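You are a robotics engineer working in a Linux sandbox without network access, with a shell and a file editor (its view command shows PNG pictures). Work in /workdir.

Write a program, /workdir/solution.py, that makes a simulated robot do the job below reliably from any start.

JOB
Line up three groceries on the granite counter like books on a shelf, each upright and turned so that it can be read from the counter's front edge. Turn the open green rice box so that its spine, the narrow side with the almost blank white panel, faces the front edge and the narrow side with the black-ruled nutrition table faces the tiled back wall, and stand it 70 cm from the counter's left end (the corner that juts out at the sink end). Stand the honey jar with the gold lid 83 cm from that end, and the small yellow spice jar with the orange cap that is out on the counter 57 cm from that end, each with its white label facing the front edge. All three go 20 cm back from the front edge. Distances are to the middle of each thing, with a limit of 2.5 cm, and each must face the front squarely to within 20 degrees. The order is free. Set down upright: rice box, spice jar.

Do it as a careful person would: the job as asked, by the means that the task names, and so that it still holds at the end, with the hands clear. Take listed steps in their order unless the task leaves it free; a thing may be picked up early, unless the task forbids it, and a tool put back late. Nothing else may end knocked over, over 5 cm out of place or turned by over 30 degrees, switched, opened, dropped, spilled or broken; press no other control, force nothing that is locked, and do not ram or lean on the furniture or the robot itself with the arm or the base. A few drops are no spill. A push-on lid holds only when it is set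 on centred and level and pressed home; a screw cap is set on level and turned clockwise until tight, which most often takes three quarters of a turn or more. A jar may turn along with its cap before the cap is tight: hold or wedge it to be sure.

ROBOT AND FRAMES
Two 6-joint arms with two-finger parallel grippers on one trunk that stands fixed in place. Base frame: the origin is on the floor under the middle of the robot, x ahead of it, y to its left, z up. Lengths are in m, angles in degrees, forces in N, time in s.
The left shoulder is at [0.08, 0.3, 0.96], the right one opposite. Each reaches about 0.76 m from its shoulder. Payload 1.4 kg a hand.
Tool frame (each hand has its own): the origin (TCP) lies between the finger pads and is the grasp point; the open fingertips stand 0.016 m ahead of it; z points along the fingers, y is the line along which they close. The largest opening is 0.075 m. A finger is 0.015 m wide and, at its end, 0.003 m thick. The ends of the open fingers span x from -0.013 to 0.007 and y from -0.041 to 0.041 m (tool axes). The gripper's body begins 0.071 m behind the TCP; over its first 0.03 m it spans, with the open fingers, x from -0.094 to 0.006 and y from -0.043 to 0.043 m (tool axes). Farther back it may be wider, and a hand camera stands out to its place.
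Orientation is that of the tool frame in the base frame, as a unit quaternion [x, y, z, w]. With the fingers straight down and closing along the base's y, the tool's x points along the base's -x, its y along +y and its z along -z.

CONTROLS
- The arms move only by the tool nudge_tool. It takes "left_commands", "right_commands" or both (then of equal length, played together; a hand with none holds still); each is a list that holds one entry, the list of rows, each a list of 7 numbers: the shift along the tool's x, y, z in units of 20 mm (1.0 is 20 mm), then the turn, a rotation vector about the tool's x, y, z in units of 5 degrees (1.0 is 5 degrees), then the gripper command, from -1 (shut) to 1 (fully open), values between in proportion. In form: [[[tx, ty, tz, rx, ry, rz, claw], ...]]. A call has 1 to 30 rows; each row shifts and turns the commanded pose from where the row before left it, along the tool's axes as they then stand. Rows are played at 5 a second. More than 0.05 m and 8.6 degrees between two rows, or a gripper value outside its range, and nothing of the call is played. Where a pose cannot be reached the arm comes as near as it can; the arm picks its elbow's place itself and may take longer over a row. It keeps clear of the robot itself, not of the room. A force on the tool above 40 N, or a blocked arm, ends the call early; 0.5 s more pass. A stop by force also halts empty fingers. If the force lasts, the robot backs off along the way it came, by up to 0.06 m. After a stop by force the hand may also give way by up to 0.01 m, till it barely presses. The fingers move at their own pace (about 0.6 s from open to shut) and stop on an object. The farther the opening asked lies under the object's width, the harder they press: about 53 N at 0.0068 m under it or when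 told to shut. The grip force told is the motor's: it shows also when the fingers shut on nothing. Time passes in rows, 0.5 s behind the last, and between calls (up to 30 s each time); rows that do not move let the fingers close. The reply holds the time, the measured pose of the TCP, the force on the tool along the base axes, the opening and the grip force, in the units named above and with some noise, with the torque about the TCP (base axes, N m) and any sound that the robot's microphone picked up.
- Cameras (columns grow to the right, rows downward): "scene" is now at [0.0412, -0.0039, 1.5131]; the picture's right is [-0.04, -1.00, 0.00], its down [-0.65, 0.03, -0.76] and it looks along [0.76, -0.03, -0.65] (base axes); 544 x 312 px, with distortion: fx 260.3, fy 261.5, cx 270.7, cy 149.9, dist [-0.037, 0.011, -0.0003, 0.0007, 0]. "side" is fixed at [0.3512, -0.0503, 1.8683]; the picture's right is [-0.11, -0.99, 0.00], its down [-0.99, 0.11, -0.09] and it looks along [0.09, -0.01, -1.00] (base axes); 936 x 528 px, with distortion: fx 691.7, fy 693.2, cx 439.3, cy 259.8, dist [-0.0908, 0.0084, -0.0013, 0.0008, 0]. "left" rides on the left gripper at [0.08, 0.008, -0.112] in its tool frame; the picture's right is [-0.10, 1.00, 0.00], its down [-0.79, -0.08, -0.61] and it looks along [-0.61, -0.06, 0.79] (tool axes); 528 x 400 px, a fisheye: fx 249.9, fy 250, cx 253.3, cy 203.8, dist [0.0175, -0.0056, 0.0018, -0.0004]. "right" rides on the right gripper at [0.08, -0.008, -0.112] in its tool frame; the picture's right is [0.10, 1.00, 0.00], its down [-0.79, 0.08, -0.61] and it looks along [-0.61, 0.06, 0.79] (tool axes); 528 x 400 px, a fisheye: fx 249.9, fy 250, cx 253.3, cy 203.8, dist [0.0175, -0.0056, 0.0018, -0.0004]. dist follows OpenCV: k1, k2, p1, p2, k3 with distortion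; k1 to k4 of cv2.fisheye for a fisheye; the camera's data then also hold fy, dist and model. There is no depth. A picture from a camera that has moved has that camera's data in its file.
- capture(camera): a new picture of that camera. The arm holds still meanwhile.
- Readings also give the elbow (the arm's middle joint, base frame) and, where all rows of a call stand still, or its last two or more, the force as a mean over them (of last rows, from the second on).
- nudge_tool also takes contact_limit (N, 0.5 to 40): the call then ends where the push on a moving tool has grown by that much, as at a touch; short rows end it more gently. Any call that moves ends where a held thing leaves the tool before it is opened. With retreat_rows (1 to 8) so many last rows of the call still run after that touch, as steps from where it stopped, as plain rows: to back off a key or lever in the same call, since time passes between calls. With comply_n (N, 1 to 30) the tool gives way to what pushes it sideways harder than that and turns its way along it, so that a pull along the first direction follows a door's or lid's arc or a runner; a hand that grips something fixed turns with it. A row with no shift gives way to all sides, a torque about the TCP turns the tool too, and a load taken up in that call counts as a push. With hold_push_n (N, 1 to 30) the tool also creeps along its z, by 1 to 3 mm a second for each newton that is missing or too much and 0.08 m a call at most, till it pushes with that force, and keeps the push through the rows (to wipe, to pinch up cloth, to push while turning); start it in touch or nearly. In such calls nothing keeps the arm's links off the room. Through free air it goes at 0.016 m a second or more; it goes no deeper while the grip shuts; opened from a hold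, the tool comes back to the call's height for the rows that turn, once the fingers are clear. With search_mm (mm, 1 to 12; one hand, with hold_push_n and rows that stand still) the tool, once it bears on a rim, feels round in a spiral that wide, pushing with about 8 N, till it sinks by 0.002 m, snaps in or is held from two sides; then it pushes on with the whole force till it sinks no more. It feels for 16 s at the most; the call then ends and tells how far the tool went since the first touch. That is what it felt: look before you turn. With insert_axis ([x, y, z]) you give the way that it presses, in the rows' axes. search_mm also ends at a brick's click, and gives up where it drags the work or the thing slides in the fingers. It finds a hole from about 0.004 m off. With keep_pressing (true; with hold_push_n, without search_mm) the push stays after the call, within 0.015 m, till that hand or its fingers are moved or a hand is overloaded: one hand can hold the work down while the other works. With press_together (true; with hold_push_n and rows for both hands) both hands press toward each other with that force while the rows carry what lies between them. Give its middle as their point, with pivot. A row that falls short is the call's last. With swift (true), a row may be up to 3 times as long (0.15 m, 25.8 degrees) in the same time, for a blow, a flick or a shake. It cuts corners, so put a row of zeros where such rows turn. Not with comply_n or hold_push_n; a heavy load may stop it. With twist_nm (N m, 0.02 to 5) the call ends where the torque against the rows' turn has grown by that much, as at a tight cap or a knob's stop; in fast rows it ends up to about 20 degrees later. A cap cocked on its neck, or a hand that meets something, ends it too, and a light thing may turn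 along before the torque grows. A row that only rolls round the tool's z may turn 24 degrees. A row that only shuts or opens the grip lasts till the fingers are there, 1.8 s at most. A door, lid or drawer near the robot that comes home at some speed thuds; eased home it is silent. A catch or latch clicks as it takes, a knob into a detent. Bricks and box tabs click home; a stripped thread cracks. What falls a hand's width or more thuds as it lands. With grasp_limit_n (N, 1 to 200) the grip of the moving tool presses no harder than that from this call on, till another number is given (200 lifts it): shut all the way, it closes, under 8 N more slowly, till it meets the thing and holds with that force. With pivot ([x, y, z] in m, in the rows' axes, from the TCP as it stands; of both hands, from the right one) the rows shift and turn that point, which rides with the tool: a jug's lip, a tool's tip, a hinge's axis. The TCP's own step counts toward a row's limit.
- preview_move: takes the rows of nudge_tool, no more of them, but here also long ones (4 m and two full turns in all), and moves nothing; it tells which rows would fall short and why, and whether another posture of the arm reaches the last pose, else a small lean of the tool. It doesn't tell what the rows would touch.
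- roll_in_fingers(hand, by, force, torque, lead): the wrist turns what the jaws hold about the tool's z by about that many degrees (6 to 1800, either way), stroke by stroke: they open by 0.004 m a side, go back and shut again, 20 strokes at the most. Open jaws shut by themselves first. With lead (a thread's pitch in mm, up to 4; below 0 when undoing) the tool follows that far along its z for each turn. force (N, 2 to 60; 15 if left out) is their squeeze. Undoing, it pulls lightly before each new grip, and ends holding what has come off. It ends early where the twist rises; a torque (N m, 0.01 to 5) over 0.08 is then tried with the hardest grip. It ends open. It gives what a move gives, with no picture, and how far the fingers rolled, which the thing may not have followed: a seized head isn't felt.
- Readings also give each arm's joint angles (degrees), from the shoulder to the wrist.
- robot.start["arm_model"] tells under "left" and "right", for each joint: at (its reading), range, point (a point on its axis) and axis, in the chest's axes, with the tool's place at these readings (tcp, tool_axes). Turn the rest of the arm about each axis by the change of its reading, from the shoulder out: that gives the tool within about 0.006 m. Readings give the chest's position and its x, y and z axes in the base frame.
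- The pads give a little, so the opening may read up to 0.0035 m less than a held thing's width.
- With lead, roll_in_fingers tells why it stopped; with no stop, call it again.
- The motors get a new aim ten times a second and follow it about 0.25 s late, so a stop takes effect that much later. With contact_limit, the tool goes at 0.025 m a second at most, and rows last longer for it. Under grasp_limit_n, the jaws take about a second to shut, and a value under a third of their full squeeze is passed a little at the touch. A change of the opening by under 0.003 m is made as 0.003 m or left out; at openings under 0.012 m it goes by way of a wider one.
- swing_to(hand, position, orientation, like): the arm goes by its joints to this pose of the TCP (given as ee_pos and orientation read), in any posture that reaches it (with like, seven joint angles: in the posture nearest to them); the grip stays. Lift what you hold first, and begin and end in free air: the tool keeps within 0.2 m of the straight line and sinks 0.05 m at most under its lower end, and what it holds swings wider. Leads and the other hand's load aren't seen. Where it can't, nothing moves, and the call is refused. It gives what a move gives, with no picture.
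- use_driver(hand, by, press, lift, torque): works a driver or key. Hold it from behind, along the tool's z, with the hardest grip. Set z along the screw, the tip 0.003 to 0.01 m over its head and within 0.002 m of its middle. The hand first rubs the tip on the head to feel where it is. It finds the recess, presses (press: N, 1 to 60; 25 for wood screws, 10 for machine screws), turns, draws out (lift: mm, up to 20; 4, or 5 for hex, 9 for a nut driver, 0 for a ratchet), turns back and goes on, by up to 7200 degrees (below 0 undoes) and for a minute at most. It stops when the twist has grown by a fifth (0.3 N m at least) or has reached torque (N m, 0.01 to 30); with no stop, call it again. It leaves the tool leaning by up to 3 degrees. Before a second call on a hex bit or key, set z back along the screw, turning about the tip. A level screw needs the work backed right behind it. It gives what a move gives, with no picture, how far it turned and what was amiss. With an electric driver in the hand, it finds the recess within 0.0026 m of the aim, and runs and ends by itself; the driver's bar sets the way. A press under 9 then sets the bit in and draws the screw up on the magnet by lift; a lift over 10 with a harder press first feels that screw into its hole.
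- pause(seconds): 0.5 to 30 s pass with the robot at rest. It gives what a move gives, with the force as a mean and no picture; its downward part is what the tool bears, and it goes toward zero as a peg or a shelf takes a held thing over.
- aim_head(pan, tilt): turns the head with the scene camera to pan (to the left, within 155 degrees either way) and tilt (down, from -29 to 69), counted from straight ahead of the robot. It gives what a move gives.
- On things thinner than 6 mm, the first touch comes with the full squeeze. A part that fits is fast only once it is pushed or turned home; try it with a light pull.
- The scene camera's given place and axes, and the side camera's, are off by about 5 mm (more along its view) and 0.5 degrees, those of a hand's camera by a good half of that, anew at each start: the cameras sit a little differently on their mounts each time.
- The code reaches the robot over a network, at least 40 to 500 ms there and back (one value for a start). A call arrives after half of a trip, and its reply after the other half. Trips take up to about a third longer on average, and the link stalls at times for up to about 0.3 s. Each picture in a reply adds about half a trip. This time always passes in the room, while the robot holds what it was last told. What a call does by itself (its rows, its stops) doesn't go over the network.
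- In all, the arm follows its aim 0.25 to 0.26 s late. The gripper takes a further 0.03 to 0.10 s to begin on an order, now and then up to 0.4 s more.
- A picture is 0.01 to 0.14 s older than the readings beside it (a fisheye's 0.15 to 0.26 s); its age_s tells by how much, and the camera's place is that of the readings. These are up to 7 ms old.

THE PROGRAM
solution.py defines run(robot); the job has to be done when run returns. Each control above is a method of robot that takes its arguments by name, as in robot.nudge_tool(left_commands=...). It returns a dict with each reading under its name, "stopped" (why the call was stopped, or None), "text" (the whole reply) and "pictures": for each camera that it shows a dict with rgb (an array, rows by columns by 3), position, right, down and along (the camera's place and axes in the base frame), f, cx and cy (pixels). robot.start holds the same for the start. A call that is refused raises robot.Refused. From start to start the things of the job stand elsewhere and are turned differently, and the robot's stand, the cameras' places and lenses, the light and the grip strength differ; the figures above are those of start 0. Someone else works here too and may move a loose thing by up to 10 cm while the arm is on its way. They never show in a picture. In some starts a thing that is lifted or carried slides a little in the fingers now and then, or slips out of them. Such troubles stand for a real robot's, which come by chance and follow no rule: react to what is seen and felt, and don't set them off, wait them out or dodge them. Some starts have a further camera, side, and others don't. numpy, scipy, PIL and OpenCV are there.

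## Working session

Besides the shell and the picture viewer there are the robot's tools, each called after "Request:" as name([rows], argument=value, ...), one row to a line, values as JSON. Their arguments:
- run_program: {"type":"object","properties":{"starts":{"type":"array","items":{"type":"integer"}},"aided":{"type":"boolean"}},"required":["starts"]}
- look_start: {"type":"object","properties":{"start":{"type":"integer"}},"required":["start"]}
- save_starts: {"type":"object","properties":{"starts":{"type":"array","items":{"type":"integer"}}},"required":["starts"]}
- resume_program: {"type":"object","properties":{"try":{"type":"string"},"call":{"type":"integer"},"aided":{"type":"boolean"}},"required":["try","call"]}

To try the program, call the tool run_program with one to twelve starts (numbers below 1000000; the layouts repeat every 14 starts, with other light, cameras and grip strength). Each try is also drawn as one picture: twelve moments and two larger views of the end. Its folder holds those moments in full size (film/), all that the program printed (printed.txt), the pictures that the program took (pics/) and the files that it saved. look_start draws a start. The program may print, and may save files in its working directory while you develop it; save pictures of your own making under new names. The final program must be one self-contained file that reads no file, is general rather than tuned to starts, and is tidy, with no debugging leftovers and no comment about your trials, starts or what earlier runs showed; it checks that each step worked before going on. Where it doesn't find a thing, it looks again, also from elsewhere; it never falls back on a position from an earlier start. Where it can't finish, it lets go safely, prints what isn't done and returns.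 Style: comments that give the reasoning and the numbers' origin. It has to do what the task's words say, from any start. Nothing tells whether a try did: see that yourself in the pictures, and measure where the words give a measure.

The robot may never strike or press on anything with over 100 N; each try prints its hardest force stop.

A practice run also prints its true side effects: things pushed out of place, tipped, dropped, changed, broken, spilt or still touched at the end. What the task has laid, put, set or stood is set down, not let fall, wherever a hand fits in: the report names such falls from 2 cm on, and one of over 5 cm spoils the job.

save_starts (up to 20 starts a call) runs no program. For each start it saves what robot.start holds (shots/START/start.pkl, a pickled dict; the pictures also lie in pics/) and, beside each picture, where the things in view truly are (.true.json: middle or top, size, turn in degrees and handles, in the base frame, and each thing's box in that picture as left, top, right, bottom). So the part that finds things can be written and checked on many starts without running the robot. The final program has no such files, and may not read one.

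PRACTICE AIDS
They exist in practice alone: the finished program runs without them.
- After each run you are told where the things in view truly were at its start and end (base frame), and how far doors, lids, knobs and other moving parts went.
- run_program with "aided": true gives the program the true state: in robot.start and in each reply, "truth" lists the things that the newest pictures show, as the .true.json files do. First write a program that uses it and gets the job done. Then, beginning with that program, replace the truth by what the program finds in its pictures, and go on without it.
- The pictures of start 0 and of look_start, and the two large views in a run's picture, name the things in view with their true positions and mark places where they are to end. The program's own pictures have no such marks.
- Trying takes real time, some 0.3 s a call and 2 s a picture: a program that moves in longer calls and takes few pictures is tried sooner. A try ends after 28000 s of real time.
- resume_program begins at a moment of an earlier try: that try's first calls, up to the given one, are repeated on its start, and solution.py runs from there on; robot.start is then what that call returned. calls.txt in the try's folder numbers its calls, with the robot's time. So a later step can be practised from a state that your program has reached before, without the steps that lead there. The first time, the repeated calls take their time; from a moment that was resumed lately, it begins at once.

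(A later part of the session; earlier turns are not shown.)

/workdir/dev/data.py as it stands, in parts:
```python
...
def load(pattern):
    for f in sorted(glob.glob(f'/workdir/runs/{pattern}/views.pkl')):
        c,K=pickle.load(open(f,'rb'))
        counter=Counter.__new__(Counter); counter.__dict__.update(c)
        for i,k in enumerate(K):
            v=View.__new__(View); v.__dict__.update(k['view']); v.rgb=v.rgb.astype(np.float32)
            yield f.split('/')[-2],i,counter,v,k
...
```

```bash
cd /workdir; cat dev/p3_arm.py dev/p4_plan.py dev/p0_dev.py dev/build.py
```

```text
from p2_things import *  #DEV


# ---------------------------------------------------------------- the arms

# Spheres (x, y, z, radius in the tool's axes) round the open fingers, the gripper's body, the
# wrist and the camera with its stalk, from the gripper's stated sizes.
HAND = np.array([[-0.003, y, 0.006, 0.011] for y in (-0.04, 0.04)]
                + [[-0.005, y, -0.015, 0.014] for y in (-0.044, 0.044)]
                + [[-0.012, y, -0.045, 0.02] for y in (-0.045, 0.045)]
                + [[x, y, -0.088, 0.022] for x in (-0.01, -0.044, -0.078) for y in (-0.035, 0, 0.035)]
                + [[-0.044, 0, z, 0.04] for z in (-0.125, -0.165)]
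                + [[0.08, 0, -0.112, 0.022], [0.05, 0, -0.125, 0.012], [0.02, 0, -0.135, 0.015]])
FOREARM = 0.045         # radius of the arm's last links

# The joints' springs in N m per radian (torque over deflection under a known load), and the
# degrees by which friction lets each joint trail its aim.
STIFFNESS = np.array([80, 80, 80, 10, 10, 10])
FRICTION = np.array([0.25, 0.4, 0.45, 0.4, 0.3, 0.25])

# Paces: the most that one row of 0.2 s shifts (m) and turns (degrees); 0.05 and 8.6 are allowed.
BRISK, GENTLE, CREEPING = (0.04, 8.0), (0.016, 5.0), (0.006, 2.0)


class Mishap(Trouble):
    """A step did not work, but another look and another try may mend it."""


def tool_axes(azimuth, tilt):
    """Level fingers that point toward `azimuth`, raised by `tilt` from straight down."""
    a, t = np.broadcast_arrays(np.radians(azimuth), np.radians(tilt))
    x = np.stack([-np.cos(a) * np.cos(t), -np.sin(a) * np.cos(t), -np.sin(t)], -1)
    y = np.stack([-np.sin(a), np.cos(a), 0 * a], -1)
    return np.stack([x, y, np.cross(x, y)], -1)


def angle_between(first, second):
    return np.degrees(Rotation.from_matrix(first @ second.T).magnitude())


class Kinematics:
    """The arm in closed form: a swivel, three parallel pitch joints, a wrist yaw and a roll."""

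    def __init__(self, start, side):
        model = start["arm_model"][side]
        chest = np.array(start["chest axes"], float).T
        point = np.array(model["point"]) @ chest.T + start["chest position"]
        axis = np.array(model["axis"]) @ chest.T
        tcp = chest @ model["tcp"] + start["chest position"]
        axes = chest @ np.array(model["tool_axes"]).T
        wrist = point[6] + axis[6] * ((point[5] - point[6]) @ axis[6])
        upper, fore = point[3] - point[1], point[4] - point[3]
        self.base = np.array([*point[0][:2], point[1][2]])
        self.offset, self.link = length(point[1] - self.base), length(wrist - point[4])
        self.upper, self.fore = length(upper), length(fore)
        self.bend = np.degrees(np.arccos(upper @ fore / self.upper / self.fore)) - model["at"][3]
        self.wrist = axes.T @ (wrist - tcp)
        self.mirror = np.sign(axis[0][2])
        self.limits = np.array(model["range"], float)[[0, 1, 3, 4, 5, 6]]      # the third is rigid
        # Near a straight elbow or wrist, small steps of the tool would swing the joints wide.
        self.limits[2, 0] = 14 - self.bend
        self.limits[4] += [8, -8]

    def solve(self, tcp, axes):
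        """The six joint angles for poses, elbow up."""
        out = tcp + axes @ self.wrist - self.base
        radial = heading(bearing(out))
        across, z = np.cross(UP, radial), axes[..., 2]
        pitch = np.arctan2((z * radial).sum(-1), z[..., 2])
        r = length(out[..., :2]) - self.offset - self.link * np.sin(pitch)
        h = out[..., 2] - self.link * np.cos(pitch)
        cosine = (r * r + h * h - self.upper ** 2 - self.fore ** 2) / (2 * self.upper * self.fore)
        elbow = np.arccos(np.clip(cosine, -1, 1))
        shoulder = np.arctan2(r, h) - np.arctan2(self.fore * np.sin(elbow), self.upper + self.fore * np.cos(elbow))
        yaw = np.arccos(np.clip(self.mirror * (z * across).sum(-1), -1, 1))
        roll = np.arctan2((across * axes[..., 0]).sum(-1), (across * axes[..., 1]).sum(-1))
        shoulder, elbow, pitch, yaw, roll = np.degrees([shoulder, elbow, pitch, yaw, roll])
        return np.stack([self.mirror * bearing(out), shoulder, elbow - self.bend,
                         wrap(pitch - shoulder - elbow + self.bend), yaw, self.mirror * roll], -1)

    def slack(self, joints):
        """Degrees to the nearest limit."""
        return np.minimum(joints - self.limits[:, 0], self.limits[:, 1] - joints).min(-1)

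    def sag(self, joints):
        """Degrees by which each joint gives way to one kilogram at the TCP."""
        nudged = self.forward(joints[..., None, :] + 0.01 * np.eye(6))[0]
        lever = (nudged - self.forward(joints)[0][..., None, :])[..., 2] / np.radians(0.01)
        return np.degrees(9.81 * lever / STIFFNESS)

    def forward(self, joints):
        """The TCP, the tool's axes, the elbow and the forearm's end for joint angles."""
        q = np.radians(joints)[..., None]
        radial = heading(self.mirror * joints[..., 0])
        across = np.cross(UP, radial)

        def lean(angle):
            return np.sin(angle) * radial + np.cos(angle) * UP

        shoulder, elbow, pitch = np.moveaxis(np.cumsum(q[..., 1:4, :], -2), -2, 0)
        middle = self.base + self.offset * radial + self.upper * lean(shoulder)
        end = middle + self.fore * lean(elbow + np.radians(self.bend))
        z = np.sin(q[..., 4, :]) * lean(pitch) + self.mirror * np.cos(q[..., 4, :]) * across
        unrolled, roll = lean(pitch + np.pi / 2), self.mirror * q[..., 5, :]
        x = np.cos(roll) * unrolled + np.sin(roll) * np.cross(z, unrolled)
        axes = np.stack([x, np.cross(z, x), z], -1)
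        return end + self.link * lean(pitch) - axes @ self.wrist, axes, middle, end


class Arm:
    """One arm, moved in true poses (TCP, axes).

    Three poses differ. `shift` and `twist` make the true pose of the reading. The reading
    trails the motors' aim by friction, by the sag under `load` (kg) and by a rest, `trim`.
    These three belong to the joints, so every way is worked out in joint angles.
    """

    def __init__(self, robot, side):
        self.robot, self.side = robot, side
        self.model = Kinematics(robot.start, side)
        self.shift, self.twist = np.zeros(3), np.eye(3)
        self.load, self.trim = 0.0, np.zeros(6)
        self.claw, self.holding = 1.0, False
        self.parked, self.adrift, self.located = False, True, False
        self.note(robot.start)
        self.aim = self.angles

    def note(self, reply):
        axes = Rotation.from_quat(reply[self.side + "_orientation"]).as_matrix()
        self.reading = np.array(reply[self.side + "_ee_pos"], float), axes
        self.angles = self.model.solve(*self.reading)
        self.opening = reply[self.side + "_grip_width"]
        self.reply = reply  #DEV
        DEV.note(reply)  #DEV

    def true(self, tcp, axes):
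        return tcp + self.shift, self.twist @ axes

    def pose(self):
        return self.true(*self.reading)

    def joints(self, tcp, axes):
        return self.model.solve(tcp - self.shift, self.twist.T @ axes)

    def rest(self):
        """The parking pose: out beside the trunk, clear of the counter and of the head's view."""
        outward = 1 if self.side == "left" else -1
        return np.array([0.10, 0.70 * outward, 1.06]), tool_axes(84 * outward, 35)

    def play(self, rows, **options):
        for part in np.array_split(rows, (len(rows) + 29) // 30):
            commands = [[[*map(float, row), self.claw] for row in part]]
            reply = self.robot.nudge_tool(**{self.side + "_commands": commands}, **options)
            self.note(reply)
            if any("out of reach" in key for key in reply): DEV.log("REACH", reply["text"])  #DEV
            if reply["stopped"]:                # the aim then lies about where the tool has got to
                self.aim, self.trim, self.adrift = self.angles, np.zeros(6), True
                self.holding &= "left the tool" not in reply["stopped"]
                DEV.log("STOP", reply["stopped"], self.pose()[0], self.opening, level=0)  #DEV
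                raise Mishap(f"the {self.side} arm was stopped: {reply['stopped']}")

    def anchor(self):
        """Rows only add to the aim. A swing on the spot names it outright, so no error is handed on."""
        tcp, axes = self.model.forward(self.aim)[:2]
        self.note(self.robot.swing_to(hand=self.side, position=tcp.tolist(), like=np.insert(self.aim, 2, 0).tolist(),
                                      orientation=Rotation.from_matrix(axes).as_quat().tolist()))
        self.adrift = False

    def drive(self, joints, pace):
        """Takes the joints from where they are through these angles, smoothly gathering and losing speed."""
        way = np.vstack([self.angles, joints])
        lead = np.zeros(way.shape)
        for i, step in enumerate(np.diff(way, axis=0)):
            lead[i + 1] = np.clip(lead[i] + 2 * step, -FRICTION, FRICTION)
        aims = np.vstack([self.aim, (way + lead + self.load * self.model.sag(way) + self.trim)[1:]])

        def steps(aims):
            tcp, axes = self.model.forward(aims)[:2]
            turns = Rotation.from_matrix(axes)
            return turns[:-1].inv().apply(np.diff(tcp, axis=0)), np.degrees((turns[:-1].inv() * turns[1:]).as_rotvec())

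        shifts, turns = steps(aims)
        efforts = [length(shifts) / pace[0], length(turns) / pace[1], np.abs(np.diff(aims, axis=0)).max(1) / pace[1]]
        marks = np.r_[0, np.cumsum(np.max(efforts, 0) + 1e-6)]
        share = np.linspace(0, 1, int(1.4 * marks[-1]) + 2)
        share -= 0.4 * np.sin(2 * np.pi * share) / (2 * np.pi)      # top speed is 1.4 times the mean
        shifts, turns = steps(np.stack([np.interp(share * marks[-1], marks, column) for column in aims.T], -1))
        self.aim, self.parked = aims[-1], False
        self.play(np.c_[shifts / 0.02, turns / 5])

    def go(self, tcp, axes, pace=GENTLE):
        """Moves the tool in a straight line to a pose."""
        here, held = self.pose()
        share = np.linspace(0, 1, 13)[1:]
        turns = Slerp([0, 1], Rotation.from_matrix([held, axes]))(share).as_matrix()
        self.drive(self.joints(here + share[:, None] * (tcp - here), turns), pace)

    def reach(self, tcp, axes, pace=GENTLE):
        """Moves to a pose in free air, and makes up for what the joints fall short by."""
        self.go(tcp, axes, pace)
        for _ in range(3):
            here, held = self.pose()
            DEV.log("   reach", (tcp - here) * 1000, np.degrees(Rotation.from_matrix(axes @ held.T).as_rotvec()), "dq", self.joints(tcp, axes) - self.angles, "trim", self.trim.round(1), level=2)  #DEV
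            if length(tcp - here) < 0.003 and angle_between(axes, held) < 1.2:
                return
            self.trim = self.trim + 0.5 * (self.joints(tcp, axes) - self.angles)
            self.go(tcp, axes, CREEPING)
        if length(tcp - self.pose()[0]) > 0.012:
            raise Mishap(f"the {self.side} hand does not get where it is sent")

    def bear(self, load):
        """Has the joints carry this load where they stand: below zero they press down, at zero they are slack."""
        self.load, self.trim = load, np.zeros(6)
        self.drive(self.angles, CREEPING)

    def shut(self, squeeze):
        self.claw = -1.0
        self.play(np.zeros((4, 6)), grasp_limit_n=squeeze)

    def open(self):
        self.claw, self.holding, self.load = 1.0, False, 0.0
        self.play(np.zeros((3, 6)))

    def look(self, counter):
        """The hand's view. Where its granite fits the map, that also tells the hand's true pose."""
        self.note(self.robot.pause(seconds=0.5))        # a fisheye's picture is up to 0.26 s old
        stated = View(self.robot.capture(camera=self.side)["pictures"][self.side])
        lever = stated.position - self.reading[0]
        view = copy.copy(stated)
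        view.position, view.axes = self.pose()[0] + self.twist @ lever, self.twist @ stated.axes
        located = counter.locate(view)
        self.located = located is not None
        if self.located:
            old = self.shift  #DEV
            view, self.twist = located, located.axes @ stated.axes.T
            self.shift = view.position - self.twist @ lever - self.reading[0]
            DEV.log("  located", counter.inl, "shift", self.shift * 1000, "change", (self.shift - old) * 1000, "twist", np.degrees(Rotation.from_matrix(self.twist).as_rotvec()))  #DEV
        else: DEV.log("  NOT located", getattr(counter, "inl", 0))  #DEV
        DEV.keep(self.side, view)  #DEV
        return counter.balance(view)
from p3_arm import *  #DEV


# ---------------------------------------------------------------- planning

LIFT = 0.02             # carrying height: clear of the top in spite of the arm's errors, yet no real fall
ROOMY, TIGHT = 0.025, 0.008     # clearance that is plenty, and the least that is accepted
STATIONS = (0.09, 0.04)         # the hand stops to look so far back along its fingers from a grip
CLUTTER = 0.30          # from this depth on stand jug and stove, up to 16 cm high; the board is 2 cm high

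Move = collections.namedtuple("Move", "arm side tilt foot facing via")


def hand_pose(thing, foot, azimuth, tilt, back=0.0, rise=0.0):
    """The pose that grips a thing at `foot` from `azimuth`, or one drawn back and raised from it."""
    before, height = thing.grip_point(tilt)
    axes = tool_axes(azimuth, tilt)
    return foot - before * heading(azimuth) + (height + rise) * UP - back * axes[..., 2], axes


class Planner:
    """Judges poses and ways by their ease: the clearance in m, or 2 mm for each degree of joint slack."""

    def __init__(self, counter, arms):
        self.counter, self.arms = counter, arms
        self.free = CLUTTER

    def gap(self, points, things):
        depth, height = self.counter.measure(points)[1], points[..., 2] - TOP
        gaps = [outside(-depth, height), outside(BARE - depth, height - 0.02), outside(self.free - depth, height - 0.16)]
        return np.min(gaps + [thing.gap(points) for thing in things], 0)

    def ease(self, arm, tcp, axes, things):
        joints = arm.joints(tcp, axes)
        elbow, end = arm.model.forward(joints)[2:]
        hand = tcp[..., None, :] + HAND[:, :3] @ np.swapaxes(axes, -1, -2)
        forearm = np.stack([end, (end + elbow) / 2], -2)
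        return np.min([(self.gap(hand, things) - HAND[:, 3]).min(-1), self.gap(forearm, things).min(-1) - FOREARM,
                       0.002 * arm.model.slack(joints)], 0)

    def room(self, thing, feet, facings, others):
        """A thing's clearance. It is kept off the board too, on whose edge it would stand askew."""
        frames = np.stack([heading(facings), heading(facings + 90), 0 * feet + UP], -2)
        outline = feet[..., None, :] + thing.outline() @ frames
        return np.min([BARE - self.counter.measure(outline)[1]] + [other.gap(outline) for other in others], 0).min(-1)

    def access(self, arm, thing, foot, azimuths, tilt, others):
        """The ease of the way in to a grip, or out from it, for each azimuth."""
        stops = [(0.0, LIFT)] + [(back, 0.0) for back in (0.0, *STATIONS)]
        return np.min([self.ease(arm, *hand_pose(thing, foot, azimuths, tilt, *stop), others) for stop in stops], 0)

    def carriage(self, thing, move, vias):
        """Feet and azimuths on ways to a move's end, each by a via (x, y, share of the turn)."""
        first, last = (np.array([*foot[:2], wrap(facing + move.side)])
                       for foot, facing in ((thing.foot, thing.facing), (move.foot, move.facing)))
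        middle = np.c_[vias[:, :2], first[2] + vias[:, 2] * (last[2] - first[2])][:, None]
        share = np.linspace(0, 1, 11)[1:, None]
        way = np.concatenate([first + share * (middle - first), middle + share * (last - middle)], 1)
        return way * [1, 1, 0] + TOP * UP, way[..., 2]

    def route(self, thing, move, others):
        """The move with its best via, or None if hand and thing cannot get by the others."""
        middle = (thing.foot + move.foot) / 2
        offsets = np.linspace(-0.12, 0.12, 7)
        vias = middle * [1, 1, 0] + lattice(offsets, offsets, [0.1, 0.5, 0.9])
        vias = vias[self.counter.measure(vias)[1] > 0.07]       # nothing is carried over the floor
        feet, azimuths = self.carriage(thing, move, vias)
        ease = self.ease(move.arm, *hand_pose(thing, feet, azimuths, move.tilt, rise=LIFT), others)
        pinch = max(TIGHT - self.room(thing, thing.foot, thing.facing, others), 0)     # if it stands tight already
        ease = np.minimum(ease, self.room(thing, feet, azimuths - move.side, others) + pinch)
        # The mean counts as well, so a way that must begin in a tight spot leaves it soon.
        worth = (np.minimum(ease, ROOMY).min(1) + np.minimum(ease, 1.5 * ROOMY).mean(1)
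                 - 0.03 * length(np.diff(feet, axis=1)).sum(1) - 0.002 * np.abs(vias[:, 2] - 0.5)
                 - 0.01 * length((vias - middle)[:, :2]))
        best = np.argmax(np.where(ease.min(1) >= TIGHT, worth, -1))
        return move._replace(via=vias[best]) if ease[best].min() >= TIGHT else None

    def move(self, thing, others, foot, facing, poise=None):
        """The easiest move that sets a thing at `foot`, as near to `facing` as one grip turns it.

        A grip from where a hand is already poised is preferred.
        """
        # A thing that was pushed toward the clutter must still be fetched from there.
        self.free = max(CLUTTER, self.counter.measure(thing.foot)[1] + 0.07)
        ends, options = np.arange(0, 360, 5), []
        rest = wrap(ends - thing.sides[:, None])
        # 5 degrees are within what is accepted; more cost a second grip.
        price = np.where(np.abs(rest) > 5, 0.03 + 0.0002 * np.abs(rest), 0.001 * np.abs(rest))
        for arm, (rank, tilt) in itertools.product(self.arms, enumerate(thing.tilts)):
            taking = self.access(arm, thing, thing.foot, thing.facing + thing.sides, tilt, others)
            leaving = self.access(arm, thing, foot, facing + ends, tilt, others)
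            ease = np.minimum(taking[:, None], leaving)
            worth = np.minimum(ease, ROOMY) + 0.05 * ease - price - 0.001 * rank - 0.015 * (tilt == thing.shunned)
            if poise and (poise.thing, poise.arm, poise.tilt) == (thing, arm, tilt):
                worth += 0.008 * (np.abs(wrap(thing.facing + thing.sides - poise.azimuth)) < 8)[:, None]
            options += [(worth[i, j], Move(arm, thing.sides[i], tilt, foot, facing + rest[i, j], None))
                        for i, j in np.argwhere(ease >= TIGHT)]
        options.sort(key=lambda option: -option[0])
        # Neighbouring options are much alike, so after the best few only samples are tried.
        picks = sorted({int(1.35 ** k) - 1 for k in range(26)})
        routes = (self.route(thing, options[i][1], others) for i in picks if i < len(options))
        return next((move for move in routes if move), None)

    def transit(self, arm, tcp, axes, things):
        """Joint angles on a way of the empty hand, straight but for one via; None if all are blocked."""
        first, last = arm.angles, arm.joints(tcp, axes)
        chance, outward = np.random.default_rng(0), np.sign(arm.model.base[1])
        places = chance.uniform([0.2, 0.0, 1.05], [0.5, 0.5, 1.28], (150, 3)) * [1, outward, 1]
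        vias = arm.joints(places, tool_axes(chance.uniform(-70, 70, 150), chance.uniform(25, 75, 150)))
        lifted = [arm.joints(p + rise * UP, a) for p, a in (arm.pose(), (tcp, axes)) for rise in (0.05, 0.1)]
        vias = np.vstack([(first + last) / 2, *lifted, vias[arm.model.slack(vias) > 10]])[:, None]
        share = np.linspace(0, 1, 25)[1:, None]
        ways = np.concatenate([first + share * (vias - first), vias + share * (last - vias)], 1)
        ease = self.ease(arm, *arm.true(*arm.model.forward(ways)[:2]), things)
        least = min(TIGHT, self.ease(arm, *arm.pose(), things) - 0.002)
        worth = (np.minimum(ease, 0.04).min(1) + np.minimum(ease, 0.06).mean(1)
                 - 0.0001 * np.abs(np.diff(ways, axis=1)).max(-1).sum(1))
        best = np.argmax(np.where(ease.min(1) >= least, worth, -1))
        DEV.log("  transit", best, "ease", ease[best].min().round(3), ease[best].mean().round(3), level=2)  #DEV
        return ways[best] if ease[best].min() >= least else None
import numpy as np
np.set_printoptions(precision=3,suppress=True,linewidth=200)
class Dev:
    LEVEL=__LEVEL__; SNAP=__SNAP__; time=0; T={}
    NAMES={'rice box':'long grain rice box'}
    def note(s,r):
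        s.time=r.get('time_s',s.time)
        for t in r.get('truth',[]):
            o=s.T.get(t['name'])
            if o and 'centre' in t and t['name']!='lid' and np.abs(np.array(t['centre'])-o['centre']).max()>.003:
                held=any(a.holding for a in s.job.arms)
                s.log('     (moved' if held else '     (MOVED',t['name'],np.array(t['centre'])-o['centre'],t.get('yaw',0)-o.get('yaw',0),'z0',t.get('foot_top_z',[0])[0],'tilt',t.get('tilt'),')',level=1 if held or np.abs(np.array(t['centre'])-o['centre']).max()<.008 else 0)
            s.T[t['name']]=t
    def log(s,*a,level=1):
        with open('log.txt','a') as f: print(f'{s.time:5.1f}',*a,file=f)
        if level<=s.LEVEL: print(f'{s.time:5.1f}',*a)
    def truth(s,thing):
        t=s.T.get(s.NAMES.get(thing.name,thing.name))
        return (t['centre'],t['yaw'],t['tilt'],t['foot_top_z'][0]) if t else ''
    def err(s,thing,pose):
        t=s.T.get(s.NAMES.get(thing.name,thing.name))
        if not t: return ''
        e=(np.array(pose[:2])-t['centre'][:2])*1000
        y=(pose[2]-t['yaw']+90)%180-90 if 'box' in thing.name else (pose[2]-t['yaw']+90+180)%360-180
        return f'err {e[0]:.1f} {e[1]:.1f} {y:.0f}'
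    def snap(s,arm,tag):
        if s.SNAP:
            s.log('     snap',tag); s.robot.capture(camera=arm.side); s.robot.capture(camera='scene')
    K=[]
    def keep(s,cam,view):
        d={k:v for k,v in view.__dict__.items() if k not in('colour','classes')}; d['rgb']=d['rgb'].astype(np.uint8)
        s.K.append(dict(time=s.time,cam=cam,view=d,truth=dict(s.T),belief=[(t.foot,t.facing) for t in s.job.things]))
    def dump(s):
        import pickle
        s.log('END grips',[t.grips for t in s.job.things],level=0)
        if s.job.counter: pickle.dump((s.job.counter.__dict__,s.K),open('views.pkl','wb'))
    def wrap(s,robot):
        cap=robot.capture
        class R:
            def __getattr__(r,n): return getattr(robot,n)
            def capture(r,**k):
                x=cap(**k); s.note(x); return x
        return R()
DEV=Dev()
import sys,re
# build.py final | build.py LEVEL SNAP
final=sys.argv[1]=='final'
out=''
for f in ('p1_camera','p2_things','p3_arm','p4_plan','p5_job'):
    for l in open(f'/workdir/dev/{f}.py'):
        if re.match(r'from p\d_\w+ import',l): continue
        if final and l.rstrip().endswith('#DEV'): continue
        out+=l
if not final:
    out=open('/workdir/dev/p0_dev.py').read().replace('__LEVEL__',sys.argv[1]).replace('__SNAP__',sys.argv[2])+out.replace('DEV.robot = robot ','DEV.robot = robot = DEV.wrap(robot) ')
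open('/workdir/solution.py','w').write(out)
compile(out,'solution.py','exec')
print(len(out.splitlines()),'lines')
```

```bash
cd /workdir; sed -n 305,320p dev/p1_camera.py; sed -n 1,90p dev/p2_things.py; cat dev/v5.py dev/data.py dev/ev.sh
```

```text
            rays, targets = now.rays(a[agree]), b[agree]

            def misfit(c):
                gaps = (view.moved(c).ground(rays) - targets)[:, :2]
                return np.r_[gaps.ravel() / 0.001, c[:3] / 0.01, c[3:] / np.radians(3.5)]

            fit = least_squares(misfit, change, x_scale=0.01, loss="cauchy" if reach < 10 else "soft_l1")
            change = fit.x
        self.inl = int((length(fit.fun[:-6].reshape(-1, 2)) < 1.5).sum()), len(a)  #DEV
        # The patches overlap twelvefold, so 60 of them are five separate ones: fewer fix no pose.
        fitting = (length(fit.fun[:-6].reshape(-1, 2)) < 1.5).sum()
        return view.moved(change) if fitting >= max(60, 0.7 * len(a)) else None
from p1_camera import *  #DEV


# ---------------------------------------------------------------- the three groceries

def lattice(*axes):
    """All combinations of the axes' values, one to a row."""
    return np.stack(np.meshgrid(*axes, indexing="ij"), -1).reshape(-1, len(axes))


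def climb(score, poses, steps):
    """The best of these poses (x, y, facing), bettered on ever finer grids, and its score."""
    for shift, turn in steps:
        offsets, turns = np.arange(-4, 5) * shift, np.arange(-3, 4) * turn if turn else [0.0]
        poses = poses[np.argmax(score(poses))] + lattice(offsets, offsets, turns)
    scores = score(poses)
    return poses[np.argmax(scores)], scores.max()


def around(reach, step):
    """Level offsets on a square grid."""
    offsets = np.arange(-reach, reach, step)
    return lattice(offsets, offsets, [0.0])


def outside(first, second):
    """The signed distance from a square-edged block, given those from two of its faces."""
    return np.hypot(np.maximum(first, 0), np.maximum(second, 0)) + np.minimum(np.maximum(first, second), 0)


class Thing:
    """A grocery: where its foot stands, and the bearing of the side that is to be read.

    `read` tells whether a hand's camera has confirmed that bearing since the thing last
    moved, `lost` whether the latest search for it has failed.
    """

    SEEN = 0.42             # a thing in plain view scores 0.5 to 1, anything else under 0.4
    PUSHED = 0.13           # how far to seek a thing that someone may have moved by 10 cm
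    forward = 0.0           # by how much it is aimed nearer to the front edge than the job says

    def __init__(self, name, along, mass):
        self.name, self.along, self.mass = name, along, mass
        self.foot, self.facing, self.read, self.lost = None, None, False, True
        self.grips, self.setbacks, self.shunned = 0, 0, None

    def stand(self, pose):
        """Takes a measured place over; tells whether it differs by more than cameras err."""
        foot = np.array([*pose[:2], TOP])
        moved = self.foot is None or length(foot - self.foot) > 0.015
        self.foot, self.lost = foot, False
        return moved

    def at(self, foot, facing):
        """A copy that stands elsewhere, for planning."""
        other = copy.copy(self)
        other.foot, other.facing = foot, facing
        return other


class Jar(Thing):
    """Sizes in m over the foot; `label` is its half angle, `lid` and `fill` name colour classes."""

    sides = np.arange(0, 360, 5)        # a round jar can be gripped from anywhere
    tilts = (50, 40, 58)                # at 50 degrees the hand's camera sees lid and label
    squeeze = 30                        # N; ample for a full jar

    def __init__(self, name, along, mass, radius, lid_radius, height, grip, label, lid, fill, base, lettering, small_print):
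        super().__init__(name, along, mass)
        self.grip_height, self.width = grip
        self.lettering, self.small_print = lettering, small_print
        self.radius, self.lid_radius, self.height, self.label = radius, lid_radius, height, label
        self.lid, self.fill = lid, fill
        across, beside = np.linspace(-0.97, 0.97, 14), np.array([0.0007, 0.002, 0.0035])
        inner = radius - 0.002          # the filling, within the glass

        def band(r, low, high, share=1.0):
            s, z = lattice(across * share, np.linspace(low, high, 5)).T
            return np.c_[r * s, r * np.sqrt(1 - s * s), z]

        def flanks(r, low, high):
            u, z = lattice(np.r_[r + beside, -r - beside], np.linspace(low, high, 4)).T
            return np.c_[u, 0 * u, z]

        def ring(radii, first, last):
            r, angle = lattice(radii, np.linspace(first, last, 9)).T
            return r[:, None] * heading(angle) + height * UP

        # Marks: a colour class, where it must or must not be (across the view, toward
        # the camera, up), and a weight. Lids begin at 85 mm and labels end at 57 mm.
import sys
from data import *
from p2_things import *
ims=[]
for a in sys.argv[1:]:
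    run,n=a.split(':')
    for run,i,c,v,k in load(run):
        if i!=int(n): continue
        c.balance(v); C=v.classes
        cl=np.stack([np.maximum(C['gold'],C['cap']),np.maximum(C['honey'],C['spice']),C['green']],-1)*255
        f=(lambda a:a) if k['cam']=='scene' else (lambda a:a[::-1,::-1])
        ims.append(np.hstack([np.pad(f(a),((0,400-a.shape[0]),(0,544-a.shape[1]),(0,0))) for a in (v.rgb,np.clip(v.colour*110,0,255),cl)]))
cv2.imwrite('/tmp/m.png',np.vstack(ims)[...,::-1].astype(np.uint8))
import pickle,glob,numpy as np
from p1_camera import *
NAMES={'rice box':'long grain rice box'}
def load(pattern):
    for f in sorted(glob.glob(f'/workdir/runs/{pattern}/views.pkl')):
        c,K=pickle.load(open(f,'rb'))
        counter=Counter.__new__(Counter); counter.__dict__.update(c)
        for i,k in enumerate(K):
            v=View.__new__(View); v.__dict__.update(k['view']); v.rgb=v.rgb.astype(np.float32)
            yield f.split('/')[-2],i,counter,v,k
def truth(k,thing):
    t=k['truth'].get(NAMES.get(thing.name,thing.name))
    if not t: return None
    facing=t['yaw']+180 if 'box' in thing.name else t['yaw']-90
    return np.array([*t['centre'][:2],TOP]),facing,t
#!/bin/bash
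for d in runs/$1; do echo "== $d"; grep -E "${2:-MISHAP|STOP|MOVED|NOT located|REACH|lifted|END}" $d/log.txt | sed -E 's/ +/ /g' | cut -c1-${3:-150}; done
```

```bash
cd /workdir/dev; python3 -c "
from data import *
for run,i,c,v,k in load('011_start6'):
    if i<16: print(i,k['time'],k['cam'])
"; python3 v5.py 011_start6:12 011_start6:11
```

```text
0 12.3 scene
1 35.3 scene
2 38.5 scene
3 40.6 left
4 43.7 left
5 60.9 left
6 76.0 left
7 89.8 scene
8 92.5 scene
9 94.5 right
10 97.9 right
11 112.2 right
12 129.6 right
13 145.7 scene
14 148.5 scene
15 151.7 scene
```

```bash
cd /workdir; dev/ev.sh '01[01]_*' 'MISHAP|STOP|MOVED|NOT located|REACH|END|left az|right az' 130 | awk '/^==/{n=0} {n++; if(n<22) print}'
```

```text
== runs/010_start1
 12.6 rice box left az -90 -> 0 tilt 62 to [ 0.543 -0.049] 180 via [ 0.466 -0.043 0.5 ]
 42.1 rice box left az -89 -> 0 tilt 62 to [ 0.543 -0.049] 180 via [ 0.465 -0.043 0.5 ]
 87.5 honey jar right az -64 -> 60 tilt 50 to [ 0.55 -0.179] 180 via [ 0.51 -0.295 0.5 ]
108.7 honey jar right az -65 -> 60 tilt 50 to [ 0.55 -0.179] 180 via [ 0.51 -0.295 0.5 ]
147.0 spice jar left az 44 -> -45 tilt 50 to [0.55 0.081] 180 via [0.54 0.146 0.5 ]
165.3 spice jar left az 46 -> -50 tilt 50 to [0.55 0.081] 180 via [0.539 0.145 0.5 ]
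209.1 END grips [1, 1, 1]
== runs/010_start2
 11.4 rice box left az -90 -> 0 tilt 62 to [0.496 0.006] 180 via [ 0.438 -0.042 0.5 ]
 48.5 rice box left az -88 -> 0 tilt 62 to [0.496 0.006] 180 via [ 0.438 -0.041 0.5 ]
100.4 honey jar right az 6 -> 10 tilt 50 to [ 0.503 -0.124] 180 via [ 0.459 -0.234 0.5 ]
122.6 honey jar right az 9 -> 5 tilt 50 to [ 0.503 -0.124] 180 via [ 0.459 -0.234 0.5 ]
167.9 spice jar left az 15 -> -20 tilt 50 to [0.502 0.136] 180 via [0.489 0.209 0.5 ]
188.7 spice jar left az 12 -> -20 tilt 50 to [0.502 0.136] 180 via [0.488 0.209 0.5 ]
236.2 END grips [1, 1, 1]
== runs/010_start27
 12.4 rice box left az -89 -> 0 tilt 70 to [0.544 0.005] 180 via [0.485 0.012 0.5 ]
 39.3 rice box left az -89 -> 0 tilt 70 to [0.544 0.005] 180 via [0.484 0.011 0.5 ]
 63.9 NOT located (52, 53)
 80.2 rice box left az 0 -> 0 tilt 70 to [0.544 0.005] 180 via [ 0.497 -0.001 0.5 ]
100.4 NOT located (32, 33)
118.5 honey jar right az -38 -> 75 tilt 50 to [ 0.551 -0.125] 180 via [ 0.516 -0.233 0.5 ]
138.1 honey jar right az -39 -> 75 tilt 50 to [ 0.551 -0.125] 180 via [ 0.516 -0.234 0.5 ]
181.3 spice jar left az -56 -> 10 tilt 50 to [0.551 0.135] 145 via [0.552 0.213 0.5 ]
197.9 spice jar left az -57 -> 10 tilt 50 to [0.551 0.135] 145 via [0.552 0.212 0.5 ]
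228.8 spice jar left az -41 -> -5 tilt 50 to [0.551 0.135] 180 via [0.55 0.132 0.5 ]
238.4 spice jar left az -38 -> 0 tilt 50 to [0.551 0.135] 180 via [0.55 0.131 0.5 ]
277.4 END grips [2, 1, 2]
== runs/010_start4
 13.3 rice box left az -89 -> 0 tilt 70 to [ 0.542 -0.046] 180 via [ 0.485 -0.084 0.5 ]
 48.6 rice box left az -88 -> 0 tilt 70 to [ 0.542 -0.046] 180 via [ 0.485 -0.084 0.5 ]
 78.3 NOT located (24, 26)
 97.5 honey jar right az -23 -> 15 tilt 50 to [ 0.549 -0.176] 180 via [ 0.509 -0.285 0.5 ]
120.1 honey jar right az -21 -> 15 tilt 50 to [ 0.549 -0.176] 180 via [ 0.509 -0.285 0.5 ]
165.7 (MOVED honey jar [ 0.007 0.002 -0.003] 0.0 z0 0.9 tilt 0 )
169.7 spice jar left az -42 -> 0 tilt 50 to [0.549 0.084] 180 via [0.547 0.149 0.5 ]
187.7 spice jar left az -46 -> 0 tilt 50 to [0.549 0.084] 180 via [0.546 0.149 0.5 ]
219.2 (MOVED spice jar [ 0.001 0.005 -0.001] 0.0 z0 0.9 tilt 0 )
230.8 rice box left az 0 -> 0 tilt 62 to [ 0.542 -0.046] 180 via [ 0.497 -0.046 0.5 ]
261.4 rice box left az 1 -> 0 tilt 62 to [ 0.542 -0.046] 180 via [ 0.497 -0.046 0.5 ]
287.3 END grips [1, 1, 1]
== runs/011_start10
 13.8 rice box left az -91 -> 0 tilt 70 to [ 0.542 -0.097] 180 via [ 0.465 -0.119 0.5 ]
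 50.6 rice box left az -90 -> 0 tilt 70 to [ 0.542 -0.097] 180 via [ 0.464 -0.12 0.5 ]
 82.7 NOT located (103, 117)
 98.0 (MOVED long grain rice box [-0.003 0.002 -0.003] 0.0 z0 0.9 tilt 0 )
102.2 honey jar right az -11 -> 5 tilt 50 to [ 0.549 -0.227] 180 via [ 0.507 -0.308 0.5 ]
124.5 honey jar right az -10 -> 5 tilt 50 to [ 0.549 -0.227] 180 via [ 0.508 -0.308 0.5 ]
168.3 spice jar left az -70 -> 10 tilt 50 to [0.549 0.033] 140 via [0.515 0.105 0.5 ]
190.1 spice jar left az -65 -> 10 tilt 50 to [0.549 0.033] 135 via [0.515 0.105 0.5 ]
232.5 spice jar left az -43 -> 0 tilt 50 to [0.549 0.033] 180 via [0.547 0.033 0.5 ]
245.3 spice jar left az -45 -> 0 tilt 50 to [0.549 0.033] 180 via [0.546 0.032 0.5 ]
297.9 END grips [1, 1, 2]
== runs/011_start12
 12.7 rice box left az -89 -> 0 tilt 62 to [ 0.544 -0.045] 180 via [ 0.461 -0.055 0.5 ]
 43.5 rice box left az -88 -> 0 tilt 62 to [ 0.544 -0.045] 180 via [ 0.462 -0.054 0.5 ]
 81.6 honey jar right az -47 -> 50 tilt 50 to [ 0.551 -0.175] 180 via [ 0.54 -0.211 0.5 ]
102.8 honey jar right az -49 -> 50 tilt 50 to [ 0.551 -0.175] 180 via [ 0.539 -0.211 0.5 ]
142.8 spice jar left az -19 -> -20 tilt 50 to [0.55 0.085] 180 via [0.531 0.151 0.5 ]
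159.9 spice jar left az -26 -> -20 tilt 50 to [0.55 0.085] 180 via [0.531 0.15 0.5 ]
202.7 END grips [1, 1, 1]
== runs/011_start36
 13.0 rice box left az -88 -> 0 tilt 70 to [ 0.544 -0.048] 180 via [ 0.483 -0.076 0.5 ]
 44.8 rice box left az -90 -> 0 tilt 70 to [ 0.544 -0.048] 180 via [ 0.483 -0.077 0.5 ]
 68.8 NOT located (106, 117)
 86.1 honey jar right az -19 -> 10 tilt 50 to [ 0.551 -0.178] 180 via [ 0.511 -0.213 0.5 ]
107.6 honey jar right az -20 -> 10 tilt 50 to [ 0.551 -0.178] 180 via [ 0.51 -0.213 0.5 ]
129.3 NOT located (44, 53)
150.3 spice jar left az 51 -> -80 tilt 58 to [0.551 0.082] 195 via [0.522 0.156 0.5 ]
172.0 spice jar left az 53 -> -85 tilt 58 to [0.551 0.082] 185 via [0.522 0.156 0.5 ]
218.5 END grips [1, 1, 1]
== runs/011_start39
 13.0 rice box left az -90 -> 0 tilt 78 to [ 0.542 -0.047] 180 via [ 0.479 -0.111 0.5 ]
 46.0 rice box left az -90 -> 0 tilt 78 to [ 0.542 -0.047] 180 via [ 0.478 -0.111 0.5 ]
 74.6 NOT located (66, 66)
 92.2 honey jar right az -51 -> 30 tilt 50 to [ 0.549 -0.177] 180 via [ 0.506 -0.284 0.5 ]
114.2 honey jar right az -52 -> 30 tilt 50 to [ 0.549 -0.177] 180 via [ 0.505 -0.284 0.5 ]
150.7 rice box right az 2 -> 0 tilt 62 to [ 0.542 -0.047] 180 via [ 0.497 -0.044 0.5 ]
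161.6 spice jar left az -58 -> -15 tilt 50 to [0.549 0.083] 180 via [0.533 0.151 0.5 ]
183.1 spice jar left az -60 -> -10 tilt 50 to [0.549 0.083] 180 via [0.532 0.15 0.5 ]
227.4 rice box left az 2 -> 0 tilt 62 to [ 0.542 -0.047] 180 via [ 0.497 -0.044 0.5 ]
236.4 rice box left az 2 -> 0 tilt 62 to [ 0.542 -0.047] 180 via [ 0.497 -0.044 0.5 ]
256.1 NOT located (32, 36)
285.5 END grips [2, 1, 1]
== runs/011_start6
 12.3 rice box left az -89 -> 0 tilt 62 to [ 0.543 -0.045] 180 via [ 0.46 -0.077 0.5 ]
 40.6 rice box left az -88 -> 0 tilt 62 to [ 0.543 -0.045] 180 via [ 0.46 -0.076 0.5 ]
 60.9 NOT located (55, 62)
 76.0 honey jar right az 23 -> 10 tilt 50 to [ 0.55 -0.175] 180 via [ 0.531 -0.225 0.5 ]
 94.5 honey jar right az 27 -> 10 tilt 50 to [ 0.55 -0.175] 180 via [ 0.53 -0.225 0.5 ]
112.2 NOT located (33, 36)
129.6 rice box left az 0 -> 0 tilt 62 to [ 0.543 -0.045] 180 via [ 0.498 -0.045 0.5 ]
148.5 MOVED at the station
148.5 rice box left az -1 -> 0 tilt 62 to [ 0.543 -0.045] 180 via [ 0.498 -0.045 0.5 ]
151.7 MOVED on the way
151.7 rice box left az -1 -> 0 tilt 62 to [ 0.543 -0.045] 180 via [ 0.498 -0.045 0.5 ]
156.7 MOVED at the station
156.7 rice box left az 0 -> 0 tilt 62 to [ 0.543 -0.045] 180 via [ 0.498 -0.045 0.5 ]
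160.0 MOVED on the way
160.0 rice box left az -1 -> 0 tilt 62 to [ 0.543 -0.045] 180 via [ 0.498 -0.045 0.5 ]
164.8 MOVED at the station
164.8 rice box left az 0 -> 0 tilt 62 to [ 0.543 -0.045] 180 via [ 0.498 -0.045 0.5 ]
168.1 MOVED on the way
168.1 rice box left az 0 -> 0 tilt 62 to [ 0.543 -0.045] 180 via [ 0.498 -0.045 0.5 ]
172.9 MOVED at the station
== runs/011_start7
 12.3 rice box left az -89 -> 0 tilt 62 to [ 0.544 -0.048] 180 via [ 0.483 -0.05 0.5 ]
 38.1 rice box left az -88 -> 0 tilt 62 to [ 0.544 -0.048] 180 via [ 0.484 -0.05 0.5 ]
 78.5 honey jar right az -25 -> 20 tilt 50 to [ 0.551 -0.178] 180 via [ 0.51 -0.239 0.5 ]
 98.4 honey jar right az -27 -> 20 tilt 50 to [ 0.551 -0.178] 180 via [ 0.51 -0.239 0.5 ]
139.6 spice jar left az 9 -> -20 tilt 50 to [0.551 0.082] 180 via [0.547 0.149 0.5 ]
157.7 spice jar left az 11 -> -20 tilt 50 to [0.551 0.082] 180 via [0.546 0.149 0.5 ]
202.7 END grips [1, 1, 1]
== runs/011_start9
 12.4 rice box left az -89 -> 0 tilt 62 to [0.544 0.002] 180 via [0.454 0.002 0.5 ]
 39.6 rice box left az -88 -> 0 tilt 62 to [0.544 0.002] 180 via [0.454 0.004 0.5 ]
 80.4 honey jar right az 64 -> -15 tilt 50 to [ 0.551 -0.128] 180 via [ 0.532 -0.201 0.5 ]
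100.8 honey jar right az 63 -> -15 tilt 50 to [ 0.551 -0.128] 180 via [ 0.532 -0.201 0.5 ]
134.2 spice jar left az -57 -> -10 tilt 50 to [0.551 0.132] 180 via [0.545 0.202 0.5 ]
153.1 spice jar left az -55 -> 0 tilt 50 to [0.551 0.132] 180 via [0.544 0.201 0.5 ]
195.0 END grips [1, 1, 1]
```

```bash
cd /workdir/dev; python3 v5.py 011_start6:13 011_start6:14
```

```text
(no output)
```

View /tmp/m.png

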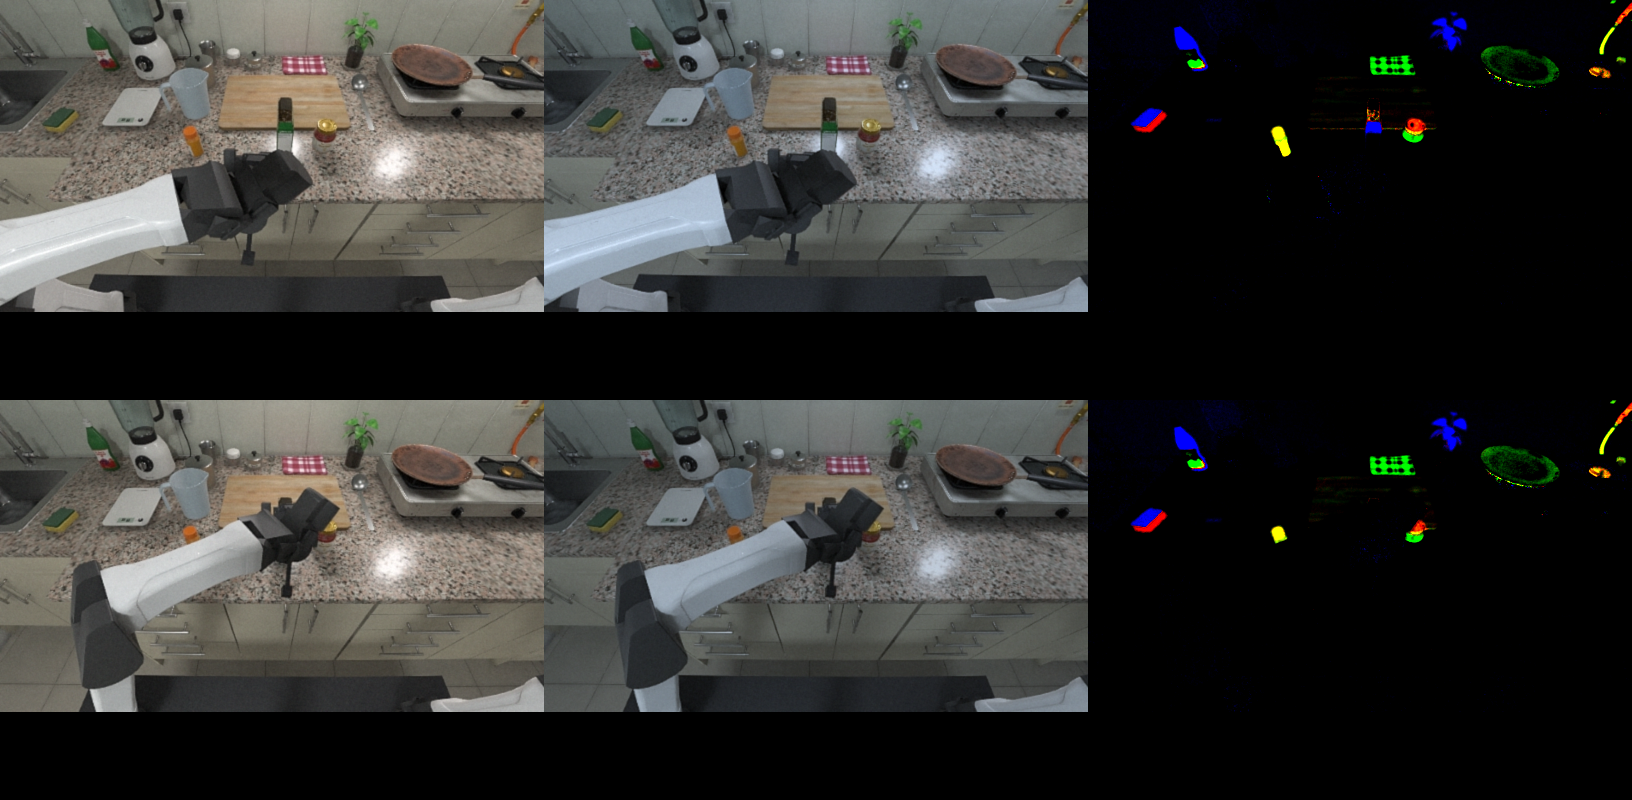

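```bash
cd /workdir; sed -n '/^120.1 honey/,/^230.8/p' runs/010_start4/log.txt | grep -v glimpse | cut -c1-190
```

```text
120.1 honey jar right az -21 -> 15 tilt 50 to [ 0.549 -0.176] 180 via [ 0.509 -0.285  0.5  ]
123.0    reach [1.61  0.079 0.237] [-0.192 -0.109  0.339] dq [ 0.018  0.215 -0.202 -0.205 -0.131 -0.353] trim [0. 0. 0. 0. 0. 0.]
124.3   located (320, 338) shift [-3.756  1.033  1.889] change [ 0.555  2.061 -0.186] twist [ 1.88  -0.29  -0.639]
124.3   inspect honey jar [ 0.549 -0.394] 143.0 0.74 err -0.2 -1.1 0
127.0    reach [ 0.762  0.037 -1.089] [-0.21  -0.228  0.165] dq [ 0.039  0.066  0.353 -0.711  0.011 -0.223] trim [0. 0. 0. 0. 0. 0.]
129.0   shut 0.0673 30.5 [ 0.138 -0.037  1.789]
133.0      (moved honey jar [-0.002  0.     0.009] 0.0 z0 0.908 tilt 1 )
133.0   lifted [-0.862  0.563 -7.611] 0.0673
135.2    reach [1.462 0.237 5.711] [-0.036 -0.935  0.032] dq [ 0.011 -0.498 -0.105 -0.317 -0.108  0.046] trim [0. 0. 0. 0. 0. 0.]
137.1    reach [-0.238 -0.563  4.511] [ 0.06  -0.432  0.043] dq [-0.14  -0.48  -0.162  0.219 -0.23  -0.035] trim [ 0.  -0.2 -0.1 -0.2 -0.1  0. ]
138.7    reach [1.562 1.237 4.311] [-0.109 -0.766 -0.003] dq [ 0.196 -0.346 -0.07  -0.335  0.126  0.122] trim [-0.1 -0.5 -0.1 -0.  -0.2  0. ]
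140.4      (moved honey jar [0.001 0.    0.004] 0.0 z0 0.916 tilt 0 )
145.6      (moved honey jar [-0.003  0.215  0.005] 36.0 z0 0.92 tilt 2 )
146.9   located (78, 91) shift [-4.903 -3.479  0.188] change [-1.147 -4.513 -1.701] twist [ 1.256  1.036 -1.062]
146.9   carried [-4.405 -2.55   3.688] 0.0673 ([0.545, -0.178, 0.97], -91.0, 2, 0.92)
149.4      (moved honey jar [0.003 0.004 0.003] 1.0 z0 0.922 tilt 3 )
149.4    reach [ 1.705 -1.25  -3.4  ] [-0.238  0.056  0.014] dq [-0.158  0.478  0.077 -0.443  0.009 -0.275] trim [ 0.  -0.7 -0.2 -0.2 -0.1  0.1]
150.8    reach [-0.795  1.05  -4.8  ] [-0.197  0.577  0.066] dq [0.178 0.428 0.147 0.033 0.137 0.035] trim [-0.  -0.4 -0.1 -0.4 -0.1 -0.1]
152.5    reach [ 0.305 -1.15  -2.4  ] [ 0.032  0.348 -0.096] dq [-0.18   0.287 -0.039  0.081 -0.132  0.039] trim [ 0.  -0.2 -0.1 -0.4 -0.  -0.1]
154.4      (moved honey jar [ 0.     0.    -0.008] 0.0 z0 0.913 tilt 4 )
154.4   down 18.1 [-0.1 -0.7  2. ] 0.0673
156.2      (moved honey jar [ 0.001  0.    -0.011] 0.0 z0 0.9 tilt 7 )
156.2   down 8.8 [-0.3  0.1  2.7] 0.0673
158.0   down 6.9 [2.1   0.1   6.888] 0.0673
161.7   press 5.0 [-0.5  0.1 -1.9] 0.0673
165.7      (MOVED honey jar [ 0.007  0.002 -0.003] 0.0 z0 0.9 tilt 0 )
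169.7   located (232, 240) shift [-4.464 -1.42   1.711] change [0.439 2.059 1.523] twist [ 1.388  0.641 -0.707]
169.7   inspect honey jar [ 0.557 -0.172] 181.0 0.81 err -2.1 -1.1 1
169.7 spice jar left az -42 -> 0 tilt 50 to [0.549 0.084] 180 via [0.547 0.149 0.5  ]
169.7   transit 26 ease 0.04 0.071
177.0   transit 0 ease 0.043 0.075
187.7   located (421, 432) shift [-4.583  3.302  1.326] change [3.977 5.77  2.889] twist [ 1.801 -2.698 -0.909]
187.7   inspect spice jar [0.543 0.213] 134.0 0.95 err -1.0 -1.6 -1
187.7 spice jar left az -46 -> 0 tilt 50 to [0.549 0.084] 180 via [0.546 0.149 0.5  ]
190.6    reach [ 1.211 -0.69  -1.314] [-0.129 -0.102 -0.207] dq [ 0.022  0.285 -0.001 -0.354 -0.217 -0.066] trim [0. 0. 0. 0. 0. 0.]
192.0   located (397, 420) shift [-4.185  3.32   0.934] change [ 0.398  0.018 -0.392] twist [ 1.662 -2.818 -0.958]
192.0   inspect spice jar [0.543 0.213] 134.0 0.95 err -1.0 -1.6 -1
194.7    reach [ 0.499 -0.25  -2.134] [0.123 0.013 0.172] dq [ 0.1    0.14   0.256 -0.452  0.269  0.147] trim [0. 0. 0. 0. 0. 0.]
197.7   shut 0.0419 28.5 [ 2.601 -0.25   3.934]
200.2      (moved spice jar [-0.004  0.     0.009] 0.0 z0 0.908 tilt 2 )
200.2   lifted [-0.899  1.55  -6.566] 0.0419
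202.3    reach [1.799 0.65  5.266] [-0.238 -0.945  0.042] dq [-0.146 -0.458 -0.066 -0.47  -0.183  0.075] trim [0. 0. 0. 0. 0. 0.]
204.2      (moved spice jar [ 0.001 -0.001  0.003] 0.0 z0 0.912 tilt 2 )
204.2    reach [-0.301 -1.05   2.666] [ 0.238 -0.362 -0.117] dq [ 0.208 -0.344 -0.044  0.091  0.252 -0.104] trim [-0.1 -0.2 -0.  -0.2 -0.1  0. ]
208.3      (moved spice jar [ 0.    -0.125 -0.012] 34.0 z0 0.899 tilt 6 )
209.6   located (118, 127) shift [-6.738 -0.444  0.556] change [-2.553 -3.764 -0.378] twist [ 1.866 -1.36  -1.005]
209.6   carried [ 2.085 -0.614 11.656] 0.0375 ([0.541, 0.089, 0.951], -101.0, 6, 0.899)
212.2    reach [-2.685  0.214 -0.4  ] [ 0.417  0.54  -0.041] dq [ 0.154 -0.067 -0.162  0.896  0.133 -0.015] trim [-0.1 -0.2 -0.  -0.2 -0.1  0. ]
213.9      (moved spice jar [ 0.007 -0.004  0.   ] 0.0 z0 0.899 tilt 5 )
213.9   down 31.8 [ 5.9 -2.6  9.7] 0.0375
215.8   press 31.3 [-0.3 -0.4 -0.5] 0.0375
219.2      (MOVED spice jar [ 0.001  0.005 -0.001] 0.0 z0 0.9 tilt 0 )
223.3   located (188, 201) shift [-7.233 -1.938  0.393] change [-0.495 -1.494 -0.162] twist [ 1.799 -1.327 -1.094]
223.3   inspect spice jar [0.547 0.086] 172.0 0.95 err -1.3 -1.6 3
223.3   transit 27 ease 0.047 0.076
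```

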